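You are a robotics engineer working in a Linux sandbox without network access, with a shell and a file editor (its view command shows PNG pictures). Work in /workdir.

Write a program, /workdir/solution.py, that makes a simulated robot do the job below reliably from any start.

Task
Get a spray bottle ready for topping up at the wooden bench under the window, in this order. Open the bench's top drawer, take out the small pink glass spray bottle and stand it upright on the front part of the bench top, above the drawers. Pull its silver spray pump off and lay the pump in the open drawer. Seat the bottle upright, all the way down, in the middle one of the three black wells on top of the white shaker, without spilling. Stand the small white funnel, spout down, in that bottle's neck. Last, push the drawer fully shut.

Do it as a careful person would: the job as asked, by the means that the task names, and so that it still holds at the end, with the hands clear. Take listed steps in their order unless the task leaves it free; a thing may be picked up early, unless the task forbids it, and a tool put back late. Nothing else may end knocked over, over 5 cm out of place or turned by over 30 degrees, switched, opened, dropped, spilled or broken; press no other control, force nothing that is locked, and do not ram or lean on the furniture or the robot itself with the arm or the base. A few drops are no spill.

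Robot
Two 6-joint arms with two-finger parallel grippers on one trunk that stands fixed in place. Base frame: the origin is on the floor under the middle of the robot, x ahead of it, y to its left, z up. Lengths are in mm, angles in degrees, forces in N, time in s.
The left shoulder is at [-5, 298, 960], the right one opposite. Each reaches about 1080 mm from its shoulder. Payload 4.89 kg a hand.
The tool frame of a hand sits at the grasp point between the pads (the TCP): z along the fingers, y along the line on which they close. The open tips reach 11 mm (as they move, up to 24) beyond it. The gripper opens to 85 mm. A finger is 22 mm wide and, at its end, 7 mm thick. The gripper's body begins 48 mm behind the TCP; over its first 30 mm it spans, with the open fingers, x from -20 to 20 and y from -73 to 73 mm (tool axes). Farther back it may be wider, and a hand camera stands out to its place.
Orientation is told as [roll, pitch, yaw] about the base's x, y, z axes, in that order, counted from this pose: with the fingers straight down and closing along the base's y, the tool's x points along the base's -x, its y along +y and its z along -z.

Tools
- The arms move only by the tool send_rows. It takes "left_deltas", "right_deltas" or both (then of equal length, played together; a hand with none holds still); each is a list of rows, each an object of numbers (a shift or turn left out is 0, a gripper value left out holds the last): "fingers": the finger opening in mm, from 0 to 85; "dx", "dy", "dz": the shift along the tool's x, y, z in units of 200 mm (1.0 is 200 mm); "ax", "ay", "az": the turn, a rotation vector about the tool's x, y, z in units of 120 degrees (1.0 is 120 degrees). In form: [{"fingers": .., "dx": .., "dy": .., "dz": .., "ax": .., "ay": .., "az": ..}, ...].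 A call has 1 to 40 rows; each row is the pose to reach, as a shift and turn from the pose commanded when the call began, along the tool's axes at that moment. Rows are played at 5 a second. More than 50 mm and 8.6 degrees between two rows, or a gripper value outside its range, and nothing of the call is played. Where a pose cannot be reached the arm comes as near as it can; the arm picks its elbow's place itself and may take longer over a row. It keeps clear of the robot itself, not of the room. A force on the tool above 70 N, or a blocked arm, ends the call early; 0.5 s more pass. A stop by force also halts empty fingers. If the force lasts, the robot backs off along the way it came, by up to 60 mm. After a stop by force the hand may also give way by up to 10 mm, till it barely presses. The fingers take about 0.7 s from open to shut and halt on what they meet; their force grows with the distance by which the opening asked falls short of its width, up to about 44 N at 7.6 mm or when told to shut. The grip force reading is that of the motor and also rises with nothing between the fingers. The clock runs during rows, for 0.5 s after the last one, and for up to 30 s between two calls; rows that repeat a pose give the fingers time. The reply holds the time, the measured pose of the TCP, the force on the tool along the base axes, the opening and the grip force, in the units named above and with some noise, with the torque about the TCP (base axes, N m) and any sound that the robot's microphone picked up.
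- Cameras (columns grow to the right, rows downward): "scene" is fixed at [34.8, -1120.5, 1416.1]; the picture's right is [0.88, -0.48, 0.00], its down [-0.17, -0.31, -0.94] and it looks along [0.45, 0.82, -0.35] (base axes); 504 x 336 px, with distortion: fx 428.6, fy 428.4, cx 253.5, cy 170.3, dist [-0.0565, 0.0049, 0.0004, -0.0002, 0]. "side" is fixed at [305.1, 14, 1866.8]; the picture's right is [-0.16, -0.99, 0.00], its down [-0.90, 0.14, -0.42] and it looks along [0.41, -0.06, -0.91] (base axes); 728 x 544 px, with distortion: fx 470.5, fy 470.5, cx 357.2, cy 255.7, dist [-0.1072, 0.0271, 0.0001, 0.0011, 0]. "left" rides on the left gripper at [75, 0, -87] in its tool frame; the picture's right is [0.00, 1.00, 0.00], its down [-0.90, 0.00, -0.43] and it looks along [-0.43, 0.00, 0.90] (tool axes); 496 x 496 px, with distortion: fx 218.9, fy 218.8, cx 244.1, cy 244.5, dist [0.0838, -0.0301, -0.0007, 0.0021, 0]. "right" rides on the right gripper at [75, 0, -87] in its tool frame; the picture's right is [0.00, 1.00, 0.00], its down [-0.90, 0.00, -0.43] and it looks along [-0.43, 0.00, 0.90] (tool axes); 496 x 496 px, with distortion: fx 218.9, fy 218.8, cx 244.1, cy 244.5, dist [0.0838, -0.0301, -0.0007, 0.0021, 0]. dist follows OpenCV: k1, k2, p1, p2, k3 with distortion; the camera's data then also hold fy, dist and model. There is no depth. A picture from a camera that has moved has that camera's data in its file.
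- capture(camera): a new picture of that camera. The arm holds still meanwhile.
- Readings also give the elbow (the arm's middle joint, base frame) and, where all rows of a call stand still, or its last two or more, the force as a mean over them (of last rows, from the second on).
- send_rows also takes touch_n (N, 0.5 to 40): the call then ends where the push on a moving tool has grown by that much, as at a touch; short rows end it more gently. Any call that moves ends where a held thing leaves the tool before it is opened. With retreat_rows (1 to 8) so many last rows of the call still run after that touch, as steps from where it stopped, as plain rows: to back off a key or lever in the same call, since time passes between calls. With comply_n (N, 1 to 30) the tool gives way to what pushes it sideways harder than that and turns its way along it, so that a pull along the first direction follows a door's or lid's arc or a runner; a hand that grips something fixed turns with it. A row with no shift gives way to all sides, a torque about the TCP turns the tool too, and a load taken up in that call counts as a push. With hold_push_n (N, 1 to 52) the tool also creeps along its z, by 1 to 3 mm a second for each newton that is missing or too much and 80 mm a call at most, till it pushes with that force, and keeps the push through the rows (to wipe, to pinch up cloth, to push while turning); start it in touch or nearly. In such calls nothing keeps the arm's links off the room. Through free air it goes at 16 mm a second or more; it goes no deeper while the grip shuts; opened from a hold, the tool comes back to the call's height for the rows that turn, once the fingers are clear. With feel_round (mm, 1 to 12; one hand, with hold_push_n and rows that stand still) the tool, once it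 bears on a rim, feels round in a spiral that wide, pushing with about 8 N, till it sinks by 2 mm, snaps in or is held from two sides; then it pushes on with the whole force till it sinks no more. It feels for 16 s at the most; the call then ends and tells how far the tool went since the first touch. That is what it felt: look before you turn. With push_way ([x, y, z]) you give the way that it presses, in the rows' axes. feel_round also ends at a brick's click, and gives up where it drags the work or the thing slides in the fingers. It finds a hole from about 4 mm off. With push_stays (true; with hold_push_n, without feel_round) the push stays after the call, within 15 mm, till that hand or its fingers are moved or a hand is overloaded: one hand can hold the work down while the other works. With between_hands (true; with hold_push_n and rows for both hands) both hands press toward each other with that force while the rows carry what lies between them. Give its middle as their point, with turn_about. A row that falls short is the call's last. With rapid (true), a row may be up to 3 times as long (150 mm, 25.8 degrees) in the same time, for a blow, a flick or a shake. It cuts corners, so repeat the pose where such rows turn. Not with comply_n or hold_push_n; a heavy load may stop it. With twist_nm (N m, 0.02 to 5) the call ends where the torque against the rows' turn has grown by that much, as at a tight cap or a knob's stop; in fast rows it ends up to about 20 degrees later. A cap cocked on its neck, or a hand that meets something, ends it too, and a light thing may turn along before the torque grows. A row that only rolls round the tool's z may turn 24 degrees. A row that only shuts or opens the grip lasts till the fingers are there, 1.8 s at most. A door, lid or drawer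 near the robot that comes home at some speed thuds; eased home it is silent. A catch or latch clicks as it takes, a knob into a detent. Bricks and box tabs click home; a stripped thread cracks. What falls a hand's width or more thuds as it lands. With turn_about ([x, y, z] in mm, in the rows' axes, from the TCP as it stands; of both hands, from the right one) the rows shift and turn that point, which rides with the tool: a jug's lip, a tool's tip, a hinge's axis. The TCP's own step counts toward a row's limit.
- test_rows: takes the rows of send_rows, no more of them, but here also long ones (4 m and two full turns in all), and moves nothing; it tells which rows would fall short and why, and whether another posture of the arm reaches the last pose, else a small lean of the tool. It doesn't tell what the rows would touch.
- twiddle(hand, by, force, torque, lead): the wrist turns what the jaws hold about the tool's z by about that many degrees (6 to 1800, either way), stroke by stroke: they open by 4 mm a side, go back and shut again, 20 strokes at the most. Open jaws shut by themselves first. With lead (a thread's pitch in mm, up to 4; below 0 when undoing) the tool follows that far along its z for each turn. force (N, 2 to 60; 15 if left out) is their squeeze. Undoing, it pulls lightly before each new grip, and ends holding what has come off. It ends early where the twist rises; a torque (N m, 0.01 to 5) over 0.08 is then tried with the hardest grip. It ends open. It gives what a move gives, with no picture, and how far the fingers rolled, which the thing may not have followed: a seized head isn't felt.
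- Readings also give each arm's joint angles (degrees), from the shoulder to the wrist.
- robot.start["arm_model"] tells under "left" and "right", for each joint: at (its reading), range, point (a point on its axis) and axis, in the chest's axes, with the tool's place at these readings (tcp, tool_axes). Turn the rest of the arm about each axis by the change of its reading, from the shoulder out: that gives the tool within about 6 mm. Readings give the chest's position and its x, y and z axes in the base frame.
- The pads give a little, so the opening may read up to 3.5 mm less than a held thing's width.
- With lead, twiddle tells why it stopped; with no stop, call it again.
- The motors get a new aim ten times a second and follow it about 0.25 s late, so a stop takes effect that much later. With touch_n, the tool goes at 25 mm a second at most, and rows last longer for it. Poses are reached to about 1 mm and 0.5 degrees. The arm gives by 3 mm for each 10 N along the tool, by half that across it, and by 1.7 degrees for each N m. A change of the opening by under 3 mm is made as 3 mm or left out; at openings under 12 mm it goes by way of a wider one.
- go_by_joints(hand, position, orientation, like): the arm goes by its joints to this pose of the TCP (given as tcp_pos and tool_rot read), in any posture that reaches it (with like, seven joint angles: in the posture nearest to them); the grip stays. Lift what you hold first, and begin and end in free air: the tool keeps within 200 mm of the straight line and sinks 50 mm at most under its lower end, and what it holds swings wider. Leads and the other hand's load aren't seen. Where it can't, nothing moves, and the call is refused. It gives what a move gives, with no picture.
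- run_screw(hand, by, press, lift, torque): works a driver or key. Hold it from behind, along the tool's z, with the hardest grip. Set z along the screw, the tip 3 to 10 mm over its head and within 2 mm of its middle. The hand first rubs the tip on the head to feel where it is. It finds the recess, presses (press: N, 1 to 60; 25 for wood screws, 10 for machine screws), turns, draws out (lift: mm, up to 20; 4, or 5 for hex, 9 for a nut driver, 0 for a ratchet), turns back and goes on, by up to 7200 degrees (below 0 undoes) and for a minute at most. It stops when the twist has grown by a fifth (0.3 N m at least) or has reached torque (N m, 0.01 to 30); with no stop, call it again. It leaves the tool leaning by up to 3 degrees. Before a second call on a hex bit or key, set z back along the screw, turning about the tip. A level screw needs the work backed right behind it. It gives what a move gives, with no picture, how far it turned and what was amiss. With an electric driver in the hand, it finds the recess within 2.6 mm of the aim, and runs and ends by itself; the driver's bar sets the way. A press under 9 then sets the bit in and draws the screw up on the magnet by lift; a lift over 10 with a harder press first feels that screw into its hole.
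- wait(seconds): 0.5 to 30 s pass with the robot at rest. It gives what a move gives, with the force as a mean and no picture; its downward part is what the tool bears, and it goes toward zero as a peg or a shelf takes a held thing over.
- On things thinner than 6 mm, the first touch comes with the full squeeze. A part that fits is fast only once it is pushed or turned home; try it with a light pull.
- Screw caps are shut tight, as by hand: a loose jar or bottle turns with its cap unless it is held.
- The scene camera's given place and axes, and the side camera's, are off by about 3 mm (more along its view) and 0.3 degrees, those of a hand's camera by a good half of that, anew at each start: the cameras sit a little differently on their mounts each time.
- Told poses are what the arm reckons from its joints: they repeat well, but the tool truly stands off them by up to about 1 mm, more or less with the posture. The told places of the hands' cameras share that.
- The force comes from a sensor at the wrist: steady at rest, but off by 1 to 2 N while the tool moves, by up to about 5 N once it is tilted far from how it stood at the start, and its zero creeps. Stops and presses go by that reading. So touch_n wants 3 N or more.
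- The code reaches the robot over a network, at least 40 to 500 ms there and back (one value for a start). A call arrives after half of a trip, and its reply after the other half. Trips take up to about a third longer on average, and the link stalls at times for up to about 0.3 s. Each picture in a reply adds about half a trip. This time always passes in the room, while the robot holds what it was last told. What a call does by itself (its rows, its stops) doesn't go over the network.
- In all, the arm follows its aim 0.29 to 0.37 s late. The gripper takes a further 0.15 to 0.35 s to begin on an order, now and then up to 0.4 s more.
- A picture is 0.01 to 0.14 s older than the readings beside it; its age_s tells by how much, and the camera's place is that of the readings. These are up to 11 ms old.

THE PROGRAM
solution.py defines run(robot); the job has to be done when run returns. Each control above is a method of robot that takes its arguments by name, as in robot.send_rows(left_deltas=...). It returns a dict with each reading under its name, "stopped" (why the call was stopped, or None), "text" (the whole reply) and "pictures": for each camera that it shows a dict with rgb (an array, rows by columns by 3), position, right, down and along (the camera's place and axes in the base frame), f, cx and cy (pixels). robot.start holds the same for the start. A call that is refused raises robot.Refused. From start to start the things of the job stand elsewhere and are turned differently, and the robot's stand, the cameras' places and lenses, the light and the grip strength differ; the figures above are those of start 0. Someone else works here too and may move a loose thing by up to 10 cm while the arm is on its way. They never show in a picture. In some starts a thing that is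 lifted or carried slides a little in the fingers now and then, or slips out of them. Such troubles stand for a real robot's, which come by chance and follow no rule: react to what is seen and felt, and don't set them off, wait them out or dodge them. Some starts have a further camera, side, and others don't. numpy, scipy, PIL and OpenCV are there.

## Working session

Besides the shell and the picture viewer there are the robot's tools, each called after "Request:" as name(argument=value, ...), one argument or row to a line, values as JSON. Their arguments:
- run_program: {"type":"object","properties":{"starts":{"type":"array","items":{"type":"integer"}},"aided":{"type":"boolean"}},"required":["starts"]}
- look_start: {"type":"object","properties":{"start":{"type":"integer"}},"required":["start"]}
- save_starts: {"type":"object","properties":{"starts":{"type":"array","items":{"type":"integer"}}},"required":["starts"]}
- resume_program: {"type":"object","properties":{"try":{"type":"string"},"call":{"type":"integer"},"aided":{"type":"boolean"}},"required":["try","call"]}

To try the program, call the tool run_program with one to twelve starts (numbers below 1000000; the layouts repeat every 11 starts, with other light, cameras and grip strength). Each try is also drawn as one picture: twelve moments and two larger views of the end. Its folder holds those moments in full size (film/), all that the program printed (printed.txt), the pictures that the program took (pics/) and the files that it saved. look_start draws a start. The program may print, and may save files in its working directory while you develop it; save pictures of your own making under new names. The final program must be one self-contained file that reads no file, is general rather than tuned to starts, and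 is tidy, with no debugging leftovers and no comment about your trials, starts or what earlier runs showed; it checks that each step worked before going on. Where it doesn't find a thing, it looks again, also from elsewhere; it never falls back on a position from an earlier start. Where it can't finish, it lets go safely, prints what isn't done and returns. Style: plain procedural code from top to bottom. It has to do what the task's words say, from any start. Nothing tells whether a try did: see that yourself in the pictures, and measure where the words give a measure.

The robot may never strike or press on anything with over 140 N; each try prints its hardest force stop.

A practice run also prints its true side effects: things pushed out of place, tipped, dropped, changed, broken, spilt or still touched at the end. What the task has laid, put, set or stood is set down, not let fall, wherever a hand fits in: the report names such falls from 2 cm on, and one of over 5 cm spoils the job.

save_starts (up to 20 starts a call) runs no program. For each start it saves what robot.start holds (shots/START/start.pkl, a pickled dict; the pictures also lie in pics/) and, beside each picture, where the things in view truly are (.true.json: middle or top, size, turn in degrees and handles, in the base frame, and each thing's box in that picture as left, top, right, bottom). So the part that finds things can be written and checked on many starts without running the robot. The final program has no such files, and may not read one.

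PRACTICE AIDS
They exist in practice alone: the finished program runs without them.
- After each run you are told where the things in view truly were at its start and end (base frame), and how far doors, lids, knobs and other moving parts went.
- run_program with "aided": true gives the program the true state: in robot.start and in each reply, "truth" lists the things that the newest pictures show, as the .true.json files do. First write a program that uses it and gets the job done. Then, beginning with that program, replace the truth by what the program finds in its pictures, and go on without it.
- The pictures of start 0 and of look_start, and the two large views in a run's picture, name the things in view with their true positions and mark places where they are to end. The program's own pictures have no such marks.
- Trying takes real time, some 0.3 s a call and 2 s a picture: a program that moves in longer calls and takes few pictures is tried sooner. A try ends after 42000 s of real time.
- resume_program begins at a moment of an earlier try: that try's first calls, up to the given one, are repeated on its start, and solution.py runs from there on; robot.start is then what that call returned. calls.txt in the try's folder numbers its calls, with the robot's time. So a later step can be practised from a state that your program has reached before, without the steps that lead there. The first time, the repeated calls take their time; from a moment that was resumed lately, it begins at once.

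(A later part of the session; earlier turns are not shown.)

```bash
cd /workdir/runs && cut -c1-210 015_start3/log.txt
```

```text
1 park<find_bench<open_drawer r t2.9 [ 165.5 -330.  1224.1] F[ 0.3 -0.2 -0.2] w85.1/0.0 >> ["right hand out of reach, approached as far as the arm can: row 10 (row 10: the arm would meet the robot's body; short
2 park<find_bench<open_drawer r t4.1 [ 166.5 -330.7 1224.3] F[0.4 0.3 0.1] w85.1/0.0 >> ["right hand out of reach, approached as far as the arm can: row 1 (row 1: the arm would meet the robot's body; short by 1
TROUBLE open_drawer the right hand cannot reach [ 400. -560. 1250.]
3  PIC left funnel [672. 139. 926.] y144.0 t0 | flacon [690. 350. 937.] y-180.0 t0
4  PIC right funnel [672. 139. 926.] y144.0 t0 | flacon [690. 350. 937.] y-180.0 t0
5  PIC scene funnel [672. 139. 926.] y144.0 t0 | flacon [690. 350. 937.] y-180.0 t0
6 grip<clear_hands l t7.7 [ 471.7   46.3 1173.5] F[-0.5  0.   1.1] w85.1/0.2
7 clear_hands l t10.1 [ 471.8   46.2 1233.2] F[-0.1  0.3 -0.2] w85.1/0.0
8 park<clear_hands l t14.1 [  80.1   46.3 1233.2] F[ 0.6 -0.1  1. ] w85.1/0.1
9 park<clear_hands l t18.1 [ 400.4  280.5 1199.1] F[-1.   0.   0.3] w85.1/0.1
10 grip<clear_hands r t19.7 [ 166.5 -330.7 1224.2] F[ 0.2  0.2 -0.2] w85.1/0.1
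11 clear_hands r t22.4 [ 165.8 -330.1 1284.6] F[-0.2  0.  -0.4] w85.1/0.1
12 park<clear_hands r t23.6 [ 163.7 -330.3 1284.6] F[-0.3 -0.1  0. ] w85.1/0.1 >> ["right hand out of reach, approached as far as the arm can: row 1 (row 1: the arm can't take that pose from this posture; short
13 park<clear_hands r t27.2 [ 399.3 -560.6 1249.9] F[-0.8  0.   0. ] w85.1/0.0
14 park<find_bench<open_drawer r t30.8 [  80.3 -559.9 1250. ] F[ 0.  -0.1 -1. ] w85.1/0.0
15 park<find_bench<open_drawer r t34.4 [ 399.9 -560.4 1249.8] F[-1.1  0.  -0.1] w85.1/0.0
16 find_bench<open_drawer l t37.9 [ 439.6   -0.4 1180.3] F[-0.7  0.4  1.3] w85.1/0.2
17 find_bench<open_drawer PIC left funnel [672. 139. 926.] y144.0 t0
18 find_bench<open_drawer l t41.4 [ 419.9 -200.4 1119.8] F[0.1 0.6 1.8] w85.1/0.0
19 find_bench<open_drawer PIC left funnel [672. 139. 926.] y144.0 t0 | flacon [ 690. -320.  937.] y-180.0 t0 | y pump [ 759. -372.  919.] y-90.0 t110
    = best_fit find_bench<open_drawer [ 608.2 -200.8  798.     0.1] score 0.66 (1.5s)
20 see_handle<take_handle<open_drawer l t48.2 [-94.5  45.  891.9] F[-0.6 -0.1  2.6] w26.5/0.2
21 see_handle<take_handle<open_drawer PIC left handle [-20.2   0.7 798. ] now 0.0 | funnel [ 43.5 339.6 926. ] y144.0 t0
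    = best_fit see_handle<take_handle<open_drawer [-20.9  -1.4 798.    0. ] score 0.67 (0.0s)
22 take_handle<open_drawer l t51.1 [-49.7  31.6 832.1] F[ 0.2 -0.9  2.7] w26.5/0.1
23 take_handle<open_drawer l t54.2 [-25.9  17.6 803.6] F[ 0.2 -0.1  2.1] w26.5/0.1
24 grip<take_handle<open_drawer l t56.4 [-25.5  17.6 803.9] F[ 1.8 -0.3  4. ] w9.5/40.1
25 slide_drawer<open_drawer l t64.6 [-344.6   18.8  804.1] F[6.4 0.5 3.6] w9.5/40.0
26 grip<leave_handle<open_drawer l t67.5 [-344.6   18.8  804.2] F[0.6 0.  1.6] w26.5/0.1
27 back_off<leave_handle<open_drawer l t69.9 [-376.4   35.7  840.3] F[-0.2  0.   2.7] w26.5/0.0
28 see_handle<open_drawer l t71.6 [-412.6   44.4  891.7] F[ 1.1 -0.6  1.7] w26.5/0.2
29 see_handle<open_drawer PIC left handle [-339.2    1.4  798. ] now 319.3 | funnel [ 43.5 339.6 926. ] y144.0 t0 | y pump [-113.3  -17.   769. ] y180.0 t0
    = best_fit see_handle<open_drawer [-338.8   -0.8  798.     0. ] score 0.74 (0.0s)
30 open_drawer l t75.3 [-359.2  199.8 1048.6] F[-0.2 -0.6  1.5] w26.5/0.0
31 park<open_drawer l t76.7 [-359.   199.5 1079.9] F[ 0.5 -0.6  2.2] w26.5/0.0
32 park<open_drawer l t81.3 [-228.1  481.1 1200.6] F[-0.7 -0.3  0.2] w85.1/0.1
33 drawer_views<find_bottle<bottle_at_front r t85.5 [-112.1  -79.4  955.3] F[-0.4  0.   0.1] w85.1/0.0
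34 drawer_views<find_bottle<bottle_at_front PIC right flacon [-113.3  -17.   754. ] y180.0 t0 | funnel [ 43.5 339.6 926. ] y144.0 t0 | y pump [-113.3  -17.   769. ] y180.0 t0
35 drawer_views<find_bottle<bottle_at_front r t88.4 [-81.3  -0.7 954.6] F[ 0.1 -0.6 -0.5] w85.1/0.0
36 drawer_views<find_bottle<bottle_at_front PIC right flacon [-113.3  -17.   754. ] y180.0 t0 | funnel [ 43.5 339.6 926. ] y144.0 t0 | y pump [-113.3  -17.   769. ] y180.0 t0
37 drawer_views<find_bottle<bottle_at_front r t91.3 [-111.4   80.2  954.7] F[-0.2 -0.1 -0.4] w85.1/0.0
38 drawer_views<find_bottle<bottle_at_front PIC right flacon [-113.3  -17.   754. ] y180.0 t0 | funnel [ 43.5 339.6 926. ] y144.0 t0 | y pump [-113.3  -17.   769. ] y180.0 t0
    = best_fit find_bottle<bottle_at_front<stand_bottle [-112.5  -15.6  717. ] score 0.48 (1.8s)
39 hover<carry_to_front<bottle_at_front r t96.4 [-113.   -15.4  847.1] F[-0.2  0.3  0.1] w64.4/0.1
40 hover<carry_to_front<bottle_at_front PIC right flacon [-113.3  -17.   754. ] y180.0 t0 | funnel [ 43.5 339.6 926. ] y144.0 t0 | y pump [-113.3  -17.   769. ] y180.0 t0
    = best_fit standing<hover<carry_to_front [-112.3  -15.1  717. ] score 0.45 (0.3s)
41 carry_to_front<bottle_at_front<stand_bottle r t98.8 [-112.9  -15.2  841.2] F[-0.4  0.3  0.1] w64.1/0.0
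42 carry_to_front<bottle_at_front<stand_bottle r t103.1 [-112.   -14.6  770.7] F[-0.8 -0.4  0.2] w64.4/0.1
43 grip<carry_to_front<bottle_at_front r t105.3 [-112.   -14.6  770.8] F[-0.7  0.2  0. ] w40.0/39.3
44 carry_to_front<bottle_at_front<stand_bottle r t109.1 [-111.7  -16.1  986.1] F[-0.3 -0.1 -1.8] w40.0/39.2
45 carry_to_front<bottle_at_front<stand_bottle r t112.3 [ 49.4  60.5 981.8] F[-1.  -0.4 -1.1] w40.0/39.1
46 lower<carry_to_front<bottle_at_front r t115.8 [ 49.7  60.7 953.9] F[-0.2 -0.3  0.8] w40.0/39.6 >> ["stopped in row 13 (right hand): the force on the tool changed by as much as was asked; the commanded pose n
47 grip<carry_to_front<bottle_at_front r t118.1 [ 49.7  60.7 953.9] F[-0.4  0.  -0.1] w66.1/0.1
48 carry_to_front<bottle_at_front<stand_bottle r t120.9 [  49.4   60.9 1033.5] F[-0.7  0.4 -0.9] w66.1/0.0
49 hover<bottle_at_front<stand_bottle r t122.5 [  49.8   59.7 1035.7] F[-0.5 -0.1 -0.5] w70.0/0.1
50 hover<bottle_at_front<stand_bottle PIC right flacon [ 47.9  60.6 937. ] y-180.0 t0 | funnel [ 43.5 339.6 926. ] y144.0 t0 | y pump [ 47.9  60.6 952. ] y-180.0 t0
    = best_fit standing<hover<bottle_at_front [ 48.8  61.9 900. ] score 0.41 (0.4s)
51 hover<bottle_at_front<pull_pump r t125.1 [  49.    62.3 1035. ] F[-0.2 -0.3 -0.8] w70.0/0.1
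52 hover<bottle_at_front<pull_pump PIC right flacon [ 47.9  60.6 937. ] y-180.0 t0 | funnel [ 43.5 339.6 926. ] y144.0 t0 | y pump [ 47.9  60.6 952. ] y-180.0 t0
    = best_fit standing<hover<bottle_at_front [ 49.2  62.1 900. ] score 0.41 (0.4s)
53 take_from_side<pull_pump r t129.4 [ -28.8    7.1 1040.1] F[ 0.5 -1.  -0.1] w70.0/0.1
54 take_from_side<pull_pump r t131.8 [ -2.4  25.5 952.1] F[-0.3 -1.6  0. ] w70.0/0.0
55 take_from_side<pull_pump PIC right flacon [ 47.9  60.6 937. ] y-180.0 t0 | funnel [ 43.5 339.6 926. ] y144.0 t0 | y pump [ 47.9  60.6 952. ] y-180.0 t0
    = best_fit standing<take_from_side<pull_pump [ 52.4  64.1 900. ] score 0.35 (0.1s)
56 take_from_side<pull_pump r t136.3 [ 42.   56.3 928. ] F[-0.3 -1.7 -0.8] w70.0/0.1
57 grip<take_from_side<pull_pump r t138.5 [ 41.9  56.2 928. ] F[-0.7 -2.  -0.9] w39.2/40.1
58 pull_pump l t143.2 [  48.9  128.  1083.9] F[-2.3 -1.4  2.2] w39.6/0.0 other F[-0.5 -1.1 -0.6] w39.2/39.1
59 pull_pump l t145.4 [  49.5  108.1 1009.2] F[-2.3 -1.4  3. ] w39.6/0.1 other F[-0.4 -1.5 -0.6] w39.2/38.5
60 pull_pump l t148.7 [ 49.1  71.3 983. ] F[-2.9 -1.   2.3] w39.6/0.1 other F[-0.5 -1.4 -0.7] w39.2/39.6
61 grip<pull_pump l t150.7 [ 48.4  71.3 983.1] F[-4.9 -0.8  2.7] w23.9/39.7 other F[ 2.5 -2.2 -0.3] w39.2/39.4
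62 pull_pump l t154.5 [  49.5   70.8 1002.9] F[-2.  -1.4  1.6] w23.9/40.1 other F[-0.6 -1.5 -0.4] w39.2/38.9 >> ['heard: pop']
63 pull_pump l t157.6 [  49.7   71.5 1068.7] F[-3.4 -1.2  2.7] w23.9/40.3 other F[-0.1 -1.8 -0.3] w39.2/39.0
64 pull_pump l t160.0 [  49.5  201.3 1068.4] F[-2.5 -1.3  2.6] w23.9/39.9 other F[-0.3 -1.3 -0.2] w39.2/39.0
65 lower<pull_pump r t161.4 [ 41.9  56.2 928. ] F[-0.1 -1.8  0.6] w39.2/39.4 other F[-2.2 -1.5  2.8] w23.9/40.0 >> ["stopped in row 3 (right hand): the force on the tool changed by as much as was asked; the com
66 grip<pull_pump r t163.7 [ 41.9  56.2 928. ] F[-0.6 -1.2 -0.5] w70.0/0.2 other F[-2.1 -1.5  2.8] w23.9/40.1
67 back_off<pull_pump r t166.3 [-10.7  19.1 956.2] F[-0.3 -1.5 -1. ] w70.0/0.1 other F[-2.3 -1.4  3.1] w23.9/39.7
68 park<pull_pump r t168.7 [ -10.6   20.1 1079.7] F[ 0.1 -1.4 -1.1] w70.0/0.1 other F[-2.2 -1.3  2.9] w23.9/39.8
69 park<pull_pump r t173.1 [-230.2 -359.4 1250.3] F[-0.3  1.  -0.1] w84.8/0.1 other F[-2.1 -1.1  2.8] w23.9/40.4
70 lay_pump l t176.3 [ -60.1  150.7 1050.2] F[-0.6 -0.5  1.3] w23.9/40.2
71 drawer_views<lay_pump l t179.8 [-111.6   89.   955.2] F[-0.4 -0.1  1.7] w23.9/39.9
72 drawer_views<lay_pump PIC left flacon [ 47.9  60.6 937. ] y-179.0 t0 | funnel [ 43.5 339.6 926. ] y144.0 t0 | y pump [-131.1   89.   928. ] y-89.0 t55
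73 drawer_views<lay_pump l t182.6 [-81.2  20.5 954.6] F[-0.6 -0.1  1. ] w23.9/39.7
74 drawer_views<lay_pump PIC left flacon [ 47.9  60.6 937. ] y-179.0 t0 | funnel [ 43.5 339.6 926. ] y144.0 t0 | y pump [-101.2   19.9  928. ] y-89.0 t55
75 drawer_views<lay_pump l t185.5 [-111.4  -50.6  954.8] F[-0.5 -0.3  0.4] w23.9/40.4
76 drawer_views<lay_pump PIC left flacon [ 47.9  60.6 937. ] y-179.0 t0 | funnel [ 43.5 339.6 926. ] y144.0 t0 | y pump [-130.4  -51.   928. ] y-89.0 t55
    = pump_spot lay_pump (array([-138.8,  -48. ,  741. ]), np.float64(-70.0)) (0.6s)
77 lay_pump l t191.8 [-139.6  -48.1  960.6] F[-1.6 -0.8  2.4] w22.3/39.9
78 lay_pump l t195.4 [-138.1  -46.8  771.1] F[-1.9 -0.6  2.2] w22.3/39.9
79 lower<lay_pump l t199.0 [-138.2  -46.8  742.5] F[-1.5 -1.   3. ] w22.3/39.9 >> ["stopped in row 14 (left hand): the force on the tool changed by as much as was asked; the commanded pose now lies on the row's
80 grip<lay_pump l t201.0 [-138.3  -46.8  742.5] F[-1.4 -0.8  1.8] w34.4/0.0
81 lay_pump l t203.8 [-138.4  -46.9  802.8] F[-1.5 -0.3  2.4] w34.4/0.1
82 lay_pump l t206.5 [-138.3  -47.1  962.2] F[-1.8 -0.7  1.8] w85.1/0.1
83 drawer_views<lay_pump l t211.5 [-111.9   -0.6  955.4] F[0.1 0.  0.9] w85.1/0.1
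84 drawer_views<lay_pump PIC left flacon [ 47.9  60.6 937. ] y-179.0 t0 | funnel [ 43.5 339.6 926. ] y144.0 t0 | y pump [-129.4  -71.   735. ] y13.0 t108
85 drawer_views<lay_pump l t214.4 [-80.8  80.2 955.1] F[-0.5 -0.4  0.5] w85.1/0.0
86 drawer_views<lay_pump PIC left flacon [ 47.9  60.6 937. ] y-179.0 t0 | funnel [ 43.5 339.6 926. ] y144.0 t0
    = best_fit lay_pump [-136.5  -51.1  729.   109.2   16.9] score 0.54 (2.8s)
87 park<lay_pump l t220.2 [ -80.8   80.4 1079.6] F[-0.5  0.   0.6] w85.1/0.2
88 park<lay_pump l t224.4 [-229.   481.1 1198.8] F[-0.2 -0.3  1.1] w85.1/0.0
89 find_well<seat_bottle r t229.3 [ 130.3   59.9 1199.6] F[-0.2 -1.3 -1. ] w84.8/0.0
90 find_well<seat_bottle PIC right flacon [ 47.9  60.6 937. ] y-179.0 t0 | well [290.9  90.1 984. ] | funnel [ 43.5 339.6 926. ] y144.0 t0
    = best_fit find_well<seat_bottle [ 290.    90.  1020.    -0.2] score 0.71 (0.3s)
91 find_well<seat_bottle r t232.6 [ 219.9   89.4 1149.9] F[-0.2 -0.3 -0.4] w84.8/0.1
92 find_well<seat_bottle PIC right flacon [ 47.9  60.6 937. ] y-179.0 t0 | well [290.9  90.1 984. ] | funnel [ 43.5 339.6 926. ] y144.0 t0
    = refine find_well<seat_bottle [ 290.8   92.  1020.    -0.1] score 0.68 (0.0s)
93 find_well<seat_bottle r t235.7 [  90.1   92.6 1150.3] F[ 0.  -0.3 -0.4] w84.8/0.0
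94 hover<bottle_at_front<seat_bottle r t238.2 [  48.5   61.8 1035.1] F[ 0.1 -0.2  0.3] w70.0/0.0
95 hover<bottle_at_front<seat_bottle PIC right flacon [ 47.9  60.6 937. ] y-179.0 t0 | funnel [ 43.5 339.6 926. ] y144.0 t0
    = best_fit standing<hover<bottle_at_front [ 49.4  61.8 900. ] score 0.45 (0.3s)
96 take_from_side<seat_bottle r t241.9 [ -44.    46.3 1039.8] F[ 1.1 -1.4 -0.5] w70.0/0.1
97 take_from_side<seat_bottle r t244.1 [-13.4  49.9 983.8] F[ 0.9 -1.7 -0.5] w70.0/0.1
98 take_from_side<seat_bottle PIC right flacon [ 47.9  60.6 937. ] y-179.0 t0 | funnel [ 43.5 339.6 926. ] y144.0 t0
    = best_fit standing<take_from_side<seat_bottle [ 52.2  62.5 900. ] score 0.33 (0.1s)
99 take_from_side<seat_bottle r t248.7 [ 40.4  60.1 958.4] F[ 1.2 -1.4 -0.8] w70.0/0.2
100 grip<take_from_side<seat_bottle r t250.9 [ 40.6  60.6 958.3] F[ 0.6 -1.2 -0.7] w39.2/39.5
101 seat_bottle PIC right flacon [ 47.9  61.6 937. ] y-179.0 t0 | funnel [ 43.5 339.6 926. ] y144.0 t0
    = best_fit held<seat_bottle [-2.2  2.   4.2  0.  -7.5  0. ] score 0.35 (0.0s)
    = held seat_bottle [ 61.2  65.9 900.8] axis [-0.129, -0.023, 0.991] score 0.35 (0.0s)
102 seat_bottle r t253.8 [ 40.7  60.6 983.3] F[ 0.3 -1.3 -1.5] w39.2/38.8
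103 seat_bottle r t257.1 [  40.7   60.7 1096.1] F[ 1.2 -1.6 -1.9] w39.2/39.7
104 seat_bottle r t261.3 [ 281.8   91.7 1096.3] F[ 0.2 -1.6 -1.7] w39.2/39.9
105 seat_bottle PIC right flacon [ 290.    92.1 1075. ] y-179.0 t0 | funnel [ 43.5 339.6 926. ] y144.0 t0
    = best_fit held<seat_bottle [  1.    1.2  -1.5   0.  -13.8   0. ] score 0.37 (0.2s)
    = held seat_bottle [ 302.2   96.1 1039.4] axis [-0.234, -0.041, 0.971] score 0.37 (0.2s)
106 lower<seat_bottle r t267.4 [ 281.6   91.2 1042.2] F[ 1.4 -1.8  0.4] w39.2/40.3 >> ["stopped in row 22 (right hand): the force on the tool changed by as much as was asked; the commanded pose now lies on the 
107 grip<seat_bottle r t269.6 [ 281.5   91.2 1042.2] F[ 1.4 -1.9 -0.4] w58.3/0.0
108 seat_bottle r t272.5 [ 228.6   82.3 1078. ] F[ 1.  -1.7 -1. ] w58.3/0.0
109 see_seated<seat_bottle r t275.1 [ 245.2  101.  1133.8] F[ 1.  -0.8 -1.3] w70.4/0.1
110 see_seated<seat_bottle PIC right flacon [ 289.    92.1 1021. ] y-179.0 t0 | funnel [ 43.5 339.6 926. ] y144.0 t0
111 see_seated<seat_bottle r t278.4 [ 245.5   67.7 1134.3] F[ 0.5 -0.4 -0.2] w70.4/0.1
112 see_seated<seat_bottle PIC right flacon [ 289.    92.1 1021. ] y-179.0 t0 | funnel [ 43.5 339.6 926. ] y144.0 t0
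    = best_fit standing<see_seated<seat_bottle [289.5  93.5 984. ] score 0.40 (0.1s)
    = refine see_seated<seat_bottle [289.6  93.4 983.9] score 0.40 (0.0s)
113 park<seat_bottle r t281.7 [  80.3   67.6 1133.7] F[ 0.3 -0.8 -0.5] w70.4/0.1
114 park<seat_bottle r t286.6 [-229.8 -358.6 1249.4] F[0.2 0.2 0.3] w85.1/0.0
115 find_funnel<take_funnel<place_funnel l t290.2 [  40.3  300.1 1130.2] F[-1.  -0.2  1.2] w85.1/0.2
116 find_funnel<take_funnel<place_funnel PIC left flacon [ 289.    92.1 1021. ] y-179.0 t0 | funnel [ 43.5 339.6 926. ] y144.0 t0
117 find_funnel<take_funnel<place_funnel l t293.1 [  39.7  380.2 1129.7] F[-0.2 -0.4  0.8] w85.1/0.2
118 find_funnel<take_funnel<place_funnel PIC left flacon [ 289.    92.1 1021. ] y-179.0 t0 | funnel [ 43.5 339.6 926. ] y144.0 t0
    = best_fit find_funnel<take_funnel<place_funnel [ 47.4 335.5 900. ] score 0.57 (0.6s)
119 hover<take_funnel<place_funnel l t296.8 [  48.   335.1 1035.5] F[-0.5 -0.4  1.3] w40.0/0.1
120 hover<take_funnel<place_funnel PIC left flacon [ 289.    92.1 1021. ] y-179.0 t0 | funnel [ 43.5 339.6 926. ] y144.0 t0
    = best_fit standing<hover<take_funnel [ 48.4 335.8 900. ] score 0.58 (0.2s)
121 take_funnel<place_funnel PIC left flacon [ 289.    92.1 1021. ] y-179.0 t0 | funnel [ 43.5 339.6 926. ] y144.0 t0
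    = tab_heading take_funnel<place_funnel 144.0 (0.0s)
122 take_funnel<place_funnel l t301.0 [ 33.2 346.5 996.9] F[-0.6 -0.2  2.4] w40.0/0.1
123 take_funnel<place_funnel PIC left flacon [ 289.    92.1 1021. ] y-179.0 t0 | funnel [ 43.5 339.6 926. ] y144.0 t0
    = best_fit standing<take_funnel<place_funnel [ 47.1 336.  900. ] score 0.68 (0.1s)
    = best_fit standing<take_funnel<place_funnel [ 47.5 335.8 900. ] score 0.62 (0.0s)
124 take_funnel<place_funnel l t305.1 [ 43.8 338.7 954.3] F[-0.7 -0.4  2.1] w40.0/0.1
125 grip<take_funnel<place_funnel l t307.3 [ 43.7 338.7 954.4] F[-0.7 -0.8  2.1] w14.0/0.1
126 grip<take_funnel<place_funnel l t309.3 [ 43.8 338.7 954.4] F[-0.8 -0.6  2.6] w7.6/34.8
127 hand_over<place_funnel l t311.9 [  43.7  338.5 1024.4] F[-0.2 -0.4  1.5] w7.6/34.7
128 hand_over<place_funnel l t314.8 [  49.8  260.6 1040.2] F[-0.3  0.   1.1] w7.6/35.8
129 hand_over<place_funnel l t319.6 [  85.5  233.2 1026.5] F[-1.9 -1.8  3. ] w7.6/35.1
130 hand_over<place_funnel l t321.2 [ 84.2 213.3 996.6] F[-2.3 -1.3  3.2] w7.6/34.1
131 hand_over<place_funnel r t325.9 [  53.8   30.6 1136.1] F[-1.3 -0.9  0. ] w70.4/0.2 other F[-2.1 -1.5  2.9] w7.6/34.6
132 hand_over<place_funnel r t328.3 [  85.   104.5 1037.5] F[-1.7 -1.3  0.8] w70.4/0.2 other F[-2.1 -1.1  2.9] w7.6/34.5
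133 hand_over<place_funnel PIC left flacon [ 289.    92.1 1021. ] y-179.0 t0 | funnel [ 85.1 182.5 994. ] y-97.0 t79
134 hand_over<place_funnel PIC right flacon [ 289.    92.1 1021. ] y-179.0 t0 | funnel [ 85.1 182.5 994. ] y-97.0 t79
    = best_fit held<hand_over<place_funnel [ 9.  -0.4 -1.1  0.  -7.8  0. ] score 0.67 (0.1s)
    = held hand_over<place_funnel [ 85.4 158.6 986.4] axis [-0.0, 0.966, 0.258] score 0.67 (0.1s)
135 hand_over<place_funnel r t331.3 [  84.2  133.9 1001.8] F[-2.  -1.8  1. ] w62.5/0.0 other F[-2.2 -1.5  3. ] w7.6/34.3
136 hand_over<place_funnel r t333.7 [ 85.  159.7 986.6] F[-1.6 -1.8  0.9] w62.5/0.0 other F[-1.6 -1.4  3.1] w7.6/35.1
137 grip<hand_over<place_funnel r t335.8 [ 85.1 159.6 986.7] F[-2.1 -1.8  1. ] w55.3/0.0 other F[-2.3 -1.   2.6] w7.6/34.7
138 grip<hand_over<place_funnel r t338.2 [ 85.1 159.6 986.7] F[-1.8 -1.9  1.1] w51.1/0.0 other F[-2.  -1.1  2.7] w7.6/34.6
139 grip<hand_over<place_funnel r t339.8 [ 85.1 159.6 986.7] F[-1.5 -1.5  1.2] w48.1/1.0 other F[-1.9 -1.1  2.5] w7.6/34.9
140 grip<hand_over<place_funnel r t341.8 [ 85.1 159.5 986.7] F[-1.7 -1.6  1.2] w46.4/8.4 other F[-2.3 -1.2  3. ] w7.2/33.7
141 grip<hand_over<place_funnel l t343.6 [ 84.6 213.4 996.3] F[-2.2 -1.4  2.6] w13.1/0.1 other F[-1.9 -1.8  0.8] w45.2/5.2
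142 grip<hand_over<place_funnel l t345.6 [ 84.6 213.4 996.3] F[-2.  -1.4  3.1] w26.5/0.0 other F[-1.8 -1.4  1.2] w45.2/5.5
143 back_off<hand_over<place_funnel l t348.3 [  85.   276.6 1026.2] F[-2.  -1.1  2.6] w26.5/0.0 other F[-2.3 -1.5  0.9] w45.2/5.2
144 park<place_funnel l t349.9 [  80.1  276.7 1080.4] F[-2.2 -1.7  1.9] w26.5/0.0 other F[-1.8 -1.6  1.1] w45.2/5.0
145 park<place_funnel l t354.7 [-227.8  480.1 1200.4] F[-0.3 -0.3  1. ] w85.1/0.0 other F[-1.7 -1.6  0.8] w45.2/5.5
146 place_funnel r t357.2 [  85.3  159.4 1066.6] F[-1.6 -1.   0. ] w45.2/5.2
147 place_funnel r t362.8 [ 130.    93.7 1137.8] F[ 0.6 -1.2 -0.7] w45.2/5.4
148 place_funnel l t367.4 [ 204.6  232.  1196.6] F[ 0.3 -0.6  2.9] w19.6/0.0 other F[ 0.6 -1.3 -0.7] w45.2/5.2
149 place_funnel l t369.6 [ 265.1  191.9 1166.8] F[ 0.4 -0.8  3.1] w19.6/0.1 other F[ 0.3 -1.5 -0.7] w45.2/5.4
150 place_funnel r t373.4 [ 288.9   94.4 1125.4] F[-0.3 -1.7 -0.4] w45.2/5.0 other F[ 0.4 -0.8  2.8] w19.6/0.1
151 place_funnel PIC left flacon [ 289.    92.1 1021. ] y-179.0 t0 | funnel [ 288.    93.1 1100. ] y-159.0 t176
    = best_fit aligned<place_funnel [0.6 1.2] score 0.34 (0.1s)
    = refine aligned<place_funnel [0.8 0.4] score 0.58 (0.0s)
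152 place_funnel PIC right flacon [ 289.    92.1 1021. ] y-179.0 t0 | funnel [ 288.    93.1 1100. ] y-159.0 t176
    = best_fit aligned<place_funnel [0.8 0.1] score 0.45 (0.1s)
    = refine aligned<place_funnel [0.9 0.1] score 0.72 (0.0s)
    = best_fit held<place_funnel [ 2.  -0.8  1.  -1.8 -7.   2.2] score 0.57 (0.7s)
    = held place_funnel [ 288.5   92.9 1124.3] axis [0.098, 0.089, -0.991] score 0.57 (0.7s)
153 place_funnel r t377.2 [ 290.2   95.7 1117.5] F[ 0.6 -0.8 -0.2] w45.2/5.7 other F[ 0.5 -0.5  2.7] w19.6/0.1
154 place_funnel PIC left flacon [ 289.    92.1 1021. ] y-179.0 t0 | funnel [ 287.    92.1 1093. ] y-159.0 t176
    = best_fit aligned<place_funnel [0.6 1.2] score 0.34 (0.1s)
    = refine aligned<place_funnel [0.6 1.1] score 0.59 (0.0s)
155 place_funnel PIC right flacon [ 289.    92.1 1021. ] y-179.0 t0 | funnel [ 287.    92.1 1093. ] y-159.0 t176
    = best_fit aligned<place_funnel [0.1 0.3] score 0.45 (0.1s)
    = refine aligned<place_funnel [0.1 0.4] score 0.67 (0.0s)
    = best_fit held<place_funnel [-8.4  0.   3.9  5.5 10.8  6.2] score 0.58 (0.6s)
    = held place_funnel [ 298.    97.2 1118.7] axis [-0.175, -0.056, -0.983] score 0.58 (0.6s)
156 place_funnel r t380.7 [ 290.9   94.3 1110.5] F[ 0.7 -1.5 -0.1] w45.2/5.1 other F[ 0.5 -0.7  3.1] w19.6/0.1
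157 place_funnel r t383.1 [ 290.9   94.4 1100.3] F[ 0.7 -1.2  0. ] w45.2/5.1 other F[ 0.6 -0.6  2.7] w19.6/0.1
158 place_funnel PIC left flacon [ 289.    92.1 1021. ] y-179.0 t0 | funnel [ 286.9   91.1 1075. ] y-159.0 t176
159 place_funnel PIC right flacon [ 289.    92.1 1021. ] y-179.0 t0 | funnel [ 286.9   91.1 1075. ] y-159.0 t176
160 place_funnel r t386.8 [ 290.6   94.2 1088.2] F[-0.2 -1.1  0.1] w45.2/5.3 other F[ 0.9 -0.5  2.7] w19.6/0.1
161 place_funnel PIC left flacon [ 290.    92.1 1021. ] y-179.0 t0 | funnel [ 286.9   91.1 1063. ] y-159.0 t176
162 place_funnel PIC right flacon [ 290.    92.1 1021. ] y-179.0 t0 | funnel [ 286.9   91.1 1063. ] y-159.0 t176
163 grip<place_funnel r t389.7 [ 290.6   94.2 1088.3] F[ 0.5 -1.6 -0.2] w48.1/0.1 other F[ 0.8 -0.5  3.1] w19.6/0.2
164 grip<place_funnel r t391.6 [ 290.6   94.2 1088.3] F[ 0.2 -1.1  0.2] w52.0/0.1 other F[ 0.8 -0.6  2.8] w19.6/0.0
165 grip<place_funnel r t393.8 [ 290.6   94.3 1088.3] F[ 0.2 -1.2  0.2] w64.1/0.0 other F[ 0.9 -0.6  3. ] w19.6/0.1
166 place_funnel r t396.8 [ 264.4   86.2 1149. ] F[ 0.6 -1.  -0.7] w64.1/0.0 other F[ 0.7 -0.8  2.8] w19.6/0.1
167 place_funnel PIC left flacon [ 290.    92.1 1021. ] y-179.0 t0 | funnel [ 285.9   91.1 1061. ] y-159.0 t175
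168 place_funnel PIC right flacon [ 290.    92.1 1021. ] y-179.0 t0 | funnel [ 285.9   91.1 1061. ] y-159.0 t175
169 place_funnel l t400.3 [ 205.3  232.4 1196.8] F[ 0.6 -1.   3.1] w19.6/0.1 other F[ 0.5 -1.1 -1.3] w64.1/0.1
170 park<place_funnel l t402.8 [  79.7  232.3 1197.3] F[ 0.3 -1.   3.3] w19.6/0.0 other F[ 0.6 -1.2 -0.9] w64.1/0.0
171 park<place_funnel l t406.8 [-227.9  481.2 1200.5] F[-0.3 -0.9  1. ] w84.8/0.0 other F[ 0.7 -1.4 -0.5] w64.1/0.0
172 park<place_funnel r t409.6 [  80.3   85.8 1148.3] F[ 1.1 -1.2 -0.5] w64.1/0.0
173 park<place_funnel r t414.4 [-228.9 -359.2 1250.5] F[ 0.1 -0.1 -0.4] w85.1/0.2
174 shut_drawer l t418.0 [-277.8  150.2 1120. ] F[ 0.5 -0.5  1.6] w84.8/0.1
175 see_handle<take_handle<shut_drawer l t422.6 [-412.1   43.8  891.3] F[ 0.4 -0.1  3.4] w25.9/0.1
176 see_handle<take_handle<shut_drawer PIC left handle [-339.2    1.4  798. ] now 319.3 | flacon [ 290.    92.1 1021. ] y-179.0 t0 | funnel [ 285.9   91.1 1061. ] y-159.0 t175
    = best_fit see_handle<take_handle<shut_drawer [-338.8   -0.4  798.     0. ] score 0.76 (0.0s)
177 take_handle<shut_drawer l t425.6 [-367.3   31.7  832.7] F[ 0.5 -0.7  2.8] w25.9/0.1
178 take_handle<shut_drawer l t428.7 [-344.3   17.7  803.9] F[ 0.4 -0.8  2.3] w25.9/0.1
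179 grip<take_handle<shut_drawer l t430.9 [-344.3   17.7  804. ] F[ 0.  -0.6  2.5] w9.5/40.1
180 slide_drawer<shut_drawer l t438.5 [-55.4  16.9 803.7] F[-6.  -0.4  3.7] w9.5/39.3
181 slide_drawer<shut_drawer l t445.2 [-25.   16.7 803.6] F[-24.2   3.1   4. ] w9.5/40.4
182 grip<leave_handle<shut_drawer l t448.0 [-25.   16.7 803.6] F[-0.2 -0.4  2.6] w26.5/0.0
183 back_off<leave_handle<shut_drawer l t450.4 [-46.6  33.2 840.1] F[ 0.9 -1.1  2.9] w26.5/0.2
184 see_handle<shut_drawer l t452.6 [-92.9  45.2 891. ] F[ 0.6 -0.7  2.7] w26.5/0.1
185 see_handle<shut_drawer PIC left handle [-20.2   0.7 798. ] now 0.0 | flacon [ 290.    92.1 1021. ] y-179.0 t0 | funnel [ 285.9   91.1 1061. ] y-159.0 t175
    = best_fit see_handle<shut_drawer [-20.7  -1.4 798.    0. ] score 0.68 (0.0s)
186 park<shut_drawer l t456.1 [ -93.3   45.4 1079.9] F[ 0.  -1.1  2.8] w26.5/0.0
187 park<shut_drawer l t460.8 [-228.   481.3 1200.1] F[-0.8  0.2  1.3] w85.1/0.0
```

```bash
cd /workdir/runs && for s in 2 7; do echo "== $s"; grep -n "pump_spot" 015_start$s/log.txt | head -1; awk '/pump_spot/{f=1} f{print; c++} c>7{exit}' 015_start$s/log.txt | cut -c1-250; done; echo == 4;  awk '/find_bottle/{f=1} f{print; c++} c>24{exit}' 015_start4/log.txt | cut -c1-200; echo == 9; grep -E "^(11[7-9]|12[0-9]|130) " 015_start9/log.txt | cut -c1-220; grep -h "grip<take_handle" 015*/log.txt | cut -c1-120
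```

```text
== 2
72:    = pump_spot lay_pump (array([-48.1, -44. , 741. ]), np.float64(-80.0)) (0.6s)
    = pump_spot lay_pump (array([-48.1, -44. , 741. ]), np.float64(-80.0)) (0.6s)
64 lay_pump l t142.5 [-47.9 -44.2 961.4] F[-1.1  0.7 -0.5] w23.6/20.9
65 lay_pump l t144.9 [-52.  -45.7 842. ] F[-6.8  0.5  0.2] w23.2/20.9 >> ['stops so far: 1, the hardest at 102 N', 'stopped in row 9 (left hand): the force on the tool passed its limit at 102 N (the readings are from after the stop); the commanded po
TROUBLE lay_pump the left hand was stopped: stopped in row 9 (left hand): the force on the tool passed its limit at 102 N (the readings are from after the stop); the commanded pose is now the measured one
66  PIC left flacon [ 54.1  60.5 937. ] y-179.0 t0 | funnel [ 87.4 292.2 926. ] y52.0 t0 | y pump [-45.3 -76.5 833. ] y10.0 t86
67  PIC right flacon [ 54.1  60.5 937. ] y-179.0 t0 | funnel [ 87.4 292.2 926. ] y52.0 t0 | y pump [-46.3 -76.5 834. ] y10.0 t86
68  PIC scene flacon [ 54.1  60.5 937. ] y-179.0 t0 | funnel [ 87.4 292.2 926. ] y52.0 t0 | y pump [-45.3 -76.5 834. ] y10.0 t86
69 grip<clear_hands l t147.3 [-52.7 -46.1 843.8] F[-3.4 -0.1 -0.2] w38.0/0.0 >> ['heard: thud', 'stops so far: 1, the hardest at 102 N']
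== 7
72:    = pump_spot lay_pump (array([-51.3, -40. , 741. ]), np.float64(-80.0)) (0.6s)
    = pump_spot lay_pump (array([-51.3, -40. , 741. ]), np.float64(-80.0)) (0.6s)
64 lay_pump l t145.4 [-50.9 -39.9 961.2] F[-0.4  1.   1.2] w23.7/26.7
65 lay_pump l t147.7 [-54.5 -40.  855.2] F[-4.7 -1.5  1.7] w23.7/25.7 >> ['stops so far: 1, the hardest at 88 N', 'stopped in row 9 (left hand): the force on the tool passed its limit at 88 N (the readings are from after the stop); the commanded pose
TROUBLE lay_pump the left hand was stopped: stopped in row 9 (left hand): the force on the tool passed its limit at 88 N (the readings are from after the stop); the commanded pose is now the measured one
66  PIC left flacon [ 49.8  60.4 937. ] y180.0 t0 | funnel [ 42.6 392.4 926. ] y54.0 t0 | y pump [-46.9 -70.1 843. ] y11.0 t85
67  PIC right flacon [ 49.8  60.4 937. ] y180.0 t0 | funnel [ 42.6 392.4 926. ] y54.0 t0 | y pump [-46.9 -71.1 843. ] y11.0 t85
68  PIC scene flacon [ 49.8  60.4 937. ] y180.0 t0 | funnel [ 42.6 392.4 926. ] y54.0 t0 | y pump [-46.9 -70.1 844. ] y11.0 t85
69 grip<clear_hands l t150.7 [-55.  -40.7 853.9] F[-5.8  0.5  0. ] w38.1/0.0 >> ['heard: thud', 'stops so far: 1, the hardest at 88 N']
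== 4
20 drawer_views<find_bottle<bottle_at_front r t54.3 [-111.1  -80.   954.6] F[ 0.1 -1.3  0.3] w85.2/0.1
21 drawer_views<find_bottle<bottle_at_front PIC right flacon [-16.1 -17.8 754. ] y180.0 t0 | funnel [ 65.3 390.  926. ] y-98.0 t0 | y pump [-16.1 -17.8 769. ] y180.0 t0
22 drawer_views<find_bottle<bottle_at_front r t57.0 [-80.8   0.3 954.7] F[ 0.7 -0.4  0.5] w85.2/0.0
23 drawer_views<find_bottle<bottle_at_front PIC right flacon [-16.1 -17.8 754. ] y180.0 t0 | funnel [ 65.3 390.  926. ] y-98.0 t0 | y pump [-16.1 -17.8 769. ] y180.0 t0
24 drawer_views<find_bottle<bottle_at_front r t59.7 [-110.7   79.8  955.4] F[ 0.3 -1.1  0.3] w85.2/0.0
25 drawer_views<find_bottle<bottle_at_front PIC right flacon [-16.1 -17.8 754. ] y180.0 t0 | funnel [ 65.3 390.  926. ] y-98.0 t0 | y pump [-16.1 -17.8 769. ] y180.0 t0
    = best_fit find_bottle<bottle_at_front<stand_bottle [-14.4 -18.5 717. ] score 0.42 (1.8s)
26 hover<carry_to_front<bottle_at_front r t64.9 [-14.6 -18.5 846.5] F[ 0.9 -0.4  0.8] w64.4/0.2
27 hover<carry_to_front<bottle_at_front PIC right flacon [-16.1 -17.8 754. ] y180.0 t0 | funnel [ 65.3 390.  926. ] y-98.0 t0 | y pump [-16.1 -17.8 769. ] y180.0 t0
    = best_fit standing<hover<carry_to_front [-13.3 -17.8 717. ] score 0.45 (0.4s)
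28 carry_to_front<bottle_at_front<stand_bottle r t67.2 [-33.9 -17.9 838.8] F[0.7 0.3 0.6] w64.4/0.1
29 carry_to_front<bottle_at_front<stand_bottle r t70.3 [-23.2 -17.1 796.1] F[-1.6  0.4 -1. ] w64.4/0.2 >> ["stopped in row 7 (right hand): the force on the tool changed by as much as was asked; the co
TROUBLE stand_bottle the right hand was stopped: stopped in row 7 (right hand): the force on the tool changed by as much as was asked; the commanded pose now lies on the row's line, as far along as th
30  PIC left flacon [-16.1 -17.8 754. ] y180.0 t0 | funnel [ 65.3 390.  926. ] y-98.0 t0 | y pump [-16.1 -17.8 769. ] y180.0 t0
31  PIC right flacon [-16.1 -17.8 754. ] y180.0 t0 | funnel [ 65.3 390.  926. ] y-98.0 t0 | y pump [-16.1 -17.8 769. ] y180.0 t0
32  PIC scene flacon [-16.1 -17.8 754. ] y180.0 t0 | funnel [ 65.3 390.  926. ] y-98.0 t0 | y pump [-16.1 -17.8 769. ] y180.0 t0
33 grip<clear_hands r t74.0 [-23.3 -17.5 796.1] F[-4.8 -0.1 -0.7] w79.2/0.0
34 clear_hands r t76.3 [-35.4 -17.2 855.3] F[ 0.2  0.4 -0.1] w79.2/0.0
35 park<clear_hands r t79.3 [ -35.4  -18.  1079.3] F[ 0.7  0.6 -0.5] w79.2/0.1
36 park<clear_hands r t83.2 [-277.8 -308.5 1248.1] F[-0.1 -0.5 -0.1] w85.2/0.1
37 drawer_views<find_bottle<bottle_at_front r t87.2 [-111.5  -80.4  954.5] F[-0.5  0.   0.5] w85.2/0.0
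38 drawer_views<find_bottle<bottle_at_front PIC right flacon [-16.1 -17.8 754. ] y180.0 t0 | funnel [ 65.3 390.  926. ] y-98.0 t0 | y pump [-16.1 -17.8 769. ] y180.0 t0
39 drawer_views<find_bottle<bottle_at_front r t89.9 [-80.3  -0.3 954.8] F[ 0.3 -0.9  0.7] w85.2/0.1
40 drawer_views<find_bottle<bottle_at_front PIC right flacon [-16.1 -17.8 754. ] y180.0 t0 | funnel [ 65.3 390.  926. ] y-98.0 t0 | y pump [-16.1 -17.8 769. ] y180.0 t0
41 drawer_views<find_bottle<bottle_at_front r t92.7 [-110.2   80.9  955.4] F[ 0.2 -0.8 -0.5] w85.2/0.1
== 9
117 hand_over<place_funnel l t264.8 [ 84.9 213.3 995.6] F[3.1 3.9 2.8] w7.6/35.7
118 hand_over<place_funnel r t269.1 [  54.    31.  1134.2] F[-0.8 -1.5  0.1] w70.6/0.1 other F[3.3 3.4 2.6] w7.6/36.0
119 hand_over<place_funnel r t271.3 [  84.9  104.6 1038. ] F[-1.8 -2.8  0.1] w70.6/0.0 other F[3.  3.9 2.5] w7.6/35.4
120 hand_over<place_funnel PIC left flacon [ 289.4   89.8 1021. ] y179.0 t0 | funnel [ 85.7 186.3 986. ] y65.0 t83
121 hand_over<place_funnel PIC right flacon [ 289.4   89.8 1021. ] y179.0 t0 | funnel [ 85.7 186.3 986. ] y65.0 t83
122 hand_over<place_funnel r t273.6 [  84.8  137.9 1006.1] F[-2.3 -3.  -0.3] w62.3/0.1 other F[3.2 3.7 2.5] w7.6/35.6
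123 hand_over<place_funnel r t275.8 [ 85.5 162.3 988.7] F[-1.2 -3.  -0.2] w62.3/0.0 other F[3.2 3.6 2.6] w7.6/35.5
124 grip<hand_over<place_funnel r t277.6 [ 85.5 162.3 988.8] F[-1.2 -2.9 -0.3] w55.1/0.0 other F[2.8 3.6 2.4] w7.6/35.6
125 grip<hand_over<place_funnel r t279.2 [ 85.5 162.3 988.8] F[-1.5 -2.8 -0.3] w51.1/0.1 other F[3.1 3.7 2.6] w7.6/35.0
126 grip<hand_over<place_funnel r t280.6 [ 85.7 162.1 988.8] F[-0.5 -3.1 -0.5] w47.5/1.4 other F[1.9 3.8 2.4] w7.6/35.7
127 grip<hand_over<place_funnel r t282.6 [ 85.5 161.8 988.9] F[-1.4 -2.8 -0.6] w44.3/0.0 other F[3.1 3.6 2.6] w6.5/32.1 >> ['heard: crack', 'stopped in row 3 (right hand): the held thing left the tool; the commanded pose
128  PIC left flacon [ 289.4   89.8 1021. ] y179.0 t0 | funnel [ 85.7 185.3 985. ] y58.0 t83
129  PIC right flacon [ 289.4   89.8 1021. ] y179.0 t0 | funnel [ 85.7 185.3 985. ] y58.0 t83
130  PIC scene flacon [ 289.4   89.8 1021. ] y179.0 t0 | funnel [ 85.7 185.3 985. ] y58.0 t83
11 grip<take_handle<open_drawer l t23.9 [-21.8  17.7 804.2] F[-0.2  0.9  2.1] w9.6/20.5
24 grip<take_handle<open_drawer l t56.4 [-25.5  17.6 803.9] F[ 1.8 -0.3  4. ] w9.5/40.1
179 grip<take_handle<shut_drawer l t430.9 [-344.3   17.7  804. ] F[ 0.  -0.6  2.5] w9.5/40.1
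11 grip<take_handle<open_drawer l t26.4 [-20.5  17.3 803.3] F[-3.4 -0.4  0.6] w9.6/40.4
11 grip<take_handle<open_drawer l t24.7 [-26.1  18.1 803.8] F[-3.7  1.1  0.3] w9.6/25.6
11 grip<take_handle<open_drawer l t24.7 [-24.6  17.1 803.7] F[1.9 2.3 0.1] w9.7/43.1
```

```bash
cd /workdir/runs && ls 015_start2 015_start2/film | head -40; cat ../dev/kin.py ../dev/t3.py
```

```text
015_start2:
calls.txt
film
film.png
log.txt
pics
printed.txt
solution.py
views.pkl

015_start2/film:
00_0s.png
01_17s.png
02_38s.png
03_52s.png
04_70s.png
05_87s.png
06_107s.png
07_130s.png
08_146s.png
09_166s.png
10_186s.png
11_216s.png
import numpy as np, pickle
from scipy.spatial.transform import Rotation as Rot
from scipy.optimize import least_squares
AM=pickle.load(open('/workdir/shots/0/start.pkl','rb'))['arm_model']
IDX=[0,1,3,4,5,6]
def unit(v): v=np.asarray(v,float); return v/np.linalg.norm(v)
def frame(z,x):
    z=unit(z); x=np.asarray(x,float); x=unit(x-z*(x@z)); return np.column_stack([x,np.cross(z,x),z])
def aim(az,pitch,roll=0):
    a,p=np.radians([az,pitch]); z=[np.cos(a)*np.cos(p),np.sin(a)*np.cos(p),-np.sin(p)]
    x=[np.cos(a)*np.sin(p),np.sin(a)*np.sin(p),np.cos(p)]
    return frame(z,x)@Rot.from_euler('z',roll,degrees=True).as_matrix()
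def rod(a,t):
    K=np.array([[0,-a[2],a[1]],[a[2],0,-a[0]],[-a[1],a[0],0]]); return np.eye(3)+np.sin(t)*K+(1-np.cos(t))*K@K
def fk(h,q,pts=False):
    m=AM[h]; R=np.eye(3); t=np.zeros(3); out=[]; ax=[]
    for k,i in enumerate(IDX):
        p=np.array(m['point'][i])+[0,0,960]; a=unit(m['axis'][i])
        out.append(R@p+t); ax.append(R@a)
        Ri=rod(a,np.radians(q[k]-m['at'][i])); t=t+R@(p-Ri@p); R=R@Ri
    P=R@(np.array(m['tcp'])+[0,0,960])+t; Q=R@np.array(m['tool_axes']).T
    return (P,Q,out,ax) if pts else (P,Q)
def ik(h,P,Q,q0,it=60):
    q=np.array(q0,float)
    for _ in range(it):
        p,R,o,a=fk(h,q,True)
        e=np.r_[P-p,200*Rot.from_matrix(Q@R.T).as_rotvec()]
        if np.linalg.norm(e)<0.05: return q
        J=np.array([np.r_[np.cross(a[k],p-o[k]),200*a[k]] for k in range(6)]).T
        d=np.degrees(np.linalg.solve(J.T@J+25*np.eye(6),J.T@e)); q+=d*min(1,20/np.abs(d).max())
    return None
def rng(h): return np.array([AM[h]['range'][i] for i in IDX])
def allik(h,P,Q):
    sols=[]; r=rng(h)
    for q4 in (-20,80,180):
      for q5 in (-90,90):
        for q6 in (-90,90):
            q=ik(h,np.array(P,float),Q,[30,30,80,q4,q5,q6])
            if q is None: continue
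            q=(q-r.mean(1)+180)%360-180+r.mean(1)
            if not any(np.abs(q-s).max()<2 for s in sols) and q[2]>0 and abs(q[0])<120: sols.append(q)
    return [(s,bool(((s>=r[:,0])&(s<=r[:,1])).all())) for s in sols]
def desc(h,q):
    P,Q,o,a=fk(h,q,True); w3=P-Q[:,2]*242
    return f"q {np.round(q).astype(int).tolist()} elbow {o[2].round().astype(int).tolist()} w1 {o[3].round().astype(int).tolist()} w2 {o[4].round().astype(int).tolist()} w3 {w3.round().astype(int).tolist()}"
def show(h,P,Q,tag=''):
    print(tag,h,P)
    for s,ok in allik(h,P,Q): print('    ','ok ' if ok else 'OUT',desc(h,s))
from kin import *
def path(h,poses,q):
    out=[]
    P0,Q0=fk(h,q)
    for P,Q in poses:
        w=Rot.from_matrix(Q0.T@Q).as_rotvec(); n=8
        for k in range(1,n+1):
            q=ik(h,P0+(P-P0)*k/n,Q0@Rot.from_rotvec(w*k/n).as_matrix(),q)
            if q is None: return out+['X']
            r=rng(h)
            if (q<r[:,0]).any() or (q>r[:,1]).any(): return out+['LIM'+str(np.round(q).astype(int).tolist())]
        P0,Q0=P,Q; out.append(np.round(q).astype(int).tolist())
    return out
A=lambda az,p,r=180: aim(az,p,r)
qL=np.array([28.3,-6.8,83.1,76.2,90,28.3]); qR=np.array([.3,-6.8,79.2,72.5,90,.3])
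Os=[np.array(o,float) for o in ((630,-200,0),(680,-250,0),(630,-150,0),(580,-250,0),(680,-150,0),(580,-150,0))]
if __name__=='__main__':
  for O in Os[1],Os[3],Os[4]:
    print('O',O)
    for F in ((95,272),(95,430),(30,430),(140,200)):
        F=O+np.r_[F,900]; s=''
        for az in (-90,-60,0,45,70,90):
            r=path('left',[(F+[0,0,140],A(0,90)),(F+[0,0,110],A(az,75)),(F+[0,0,54],A(az,75)),(F+[0,0,130],A(az,75)),(O+[60,300,1060],A(-90,85)[:, :]@np.eye(3) if 0 else A(0,90)),(O+[90,200,1000],A(-90,25,0))],qL)
            s+=f' {az}:'+('ok q3=%d q6=%d'%(r[2][2],r[2][5]) if len(r)==6 and not isinstance(r[-1],str) else str(len(r))+r[-1])
        print('  funnel',F-O,s)
    for L in ((-185,60),(-133,60),(-185,-60),(-133,-60)):
        L=O+np.r_[L,729]; s=''
        for az in (-125,-90,-55,55,90,125):
            r=path('left',[(O+[-110,70,980],A(0,90)),(O+[-110,-50,980],A(0,90)),(L+[0,0,200],A(az,60,0)),(L,A(az,60,0))],qL)
            s+=f' {az}:'+('ok q3=%d q6=%d'%(r[2][2],r[2][5]) if len(r)==4 and not isinstance(r[-1],str) else str(len(r))+r[-1])
        print('  lay',L-O,s)
```

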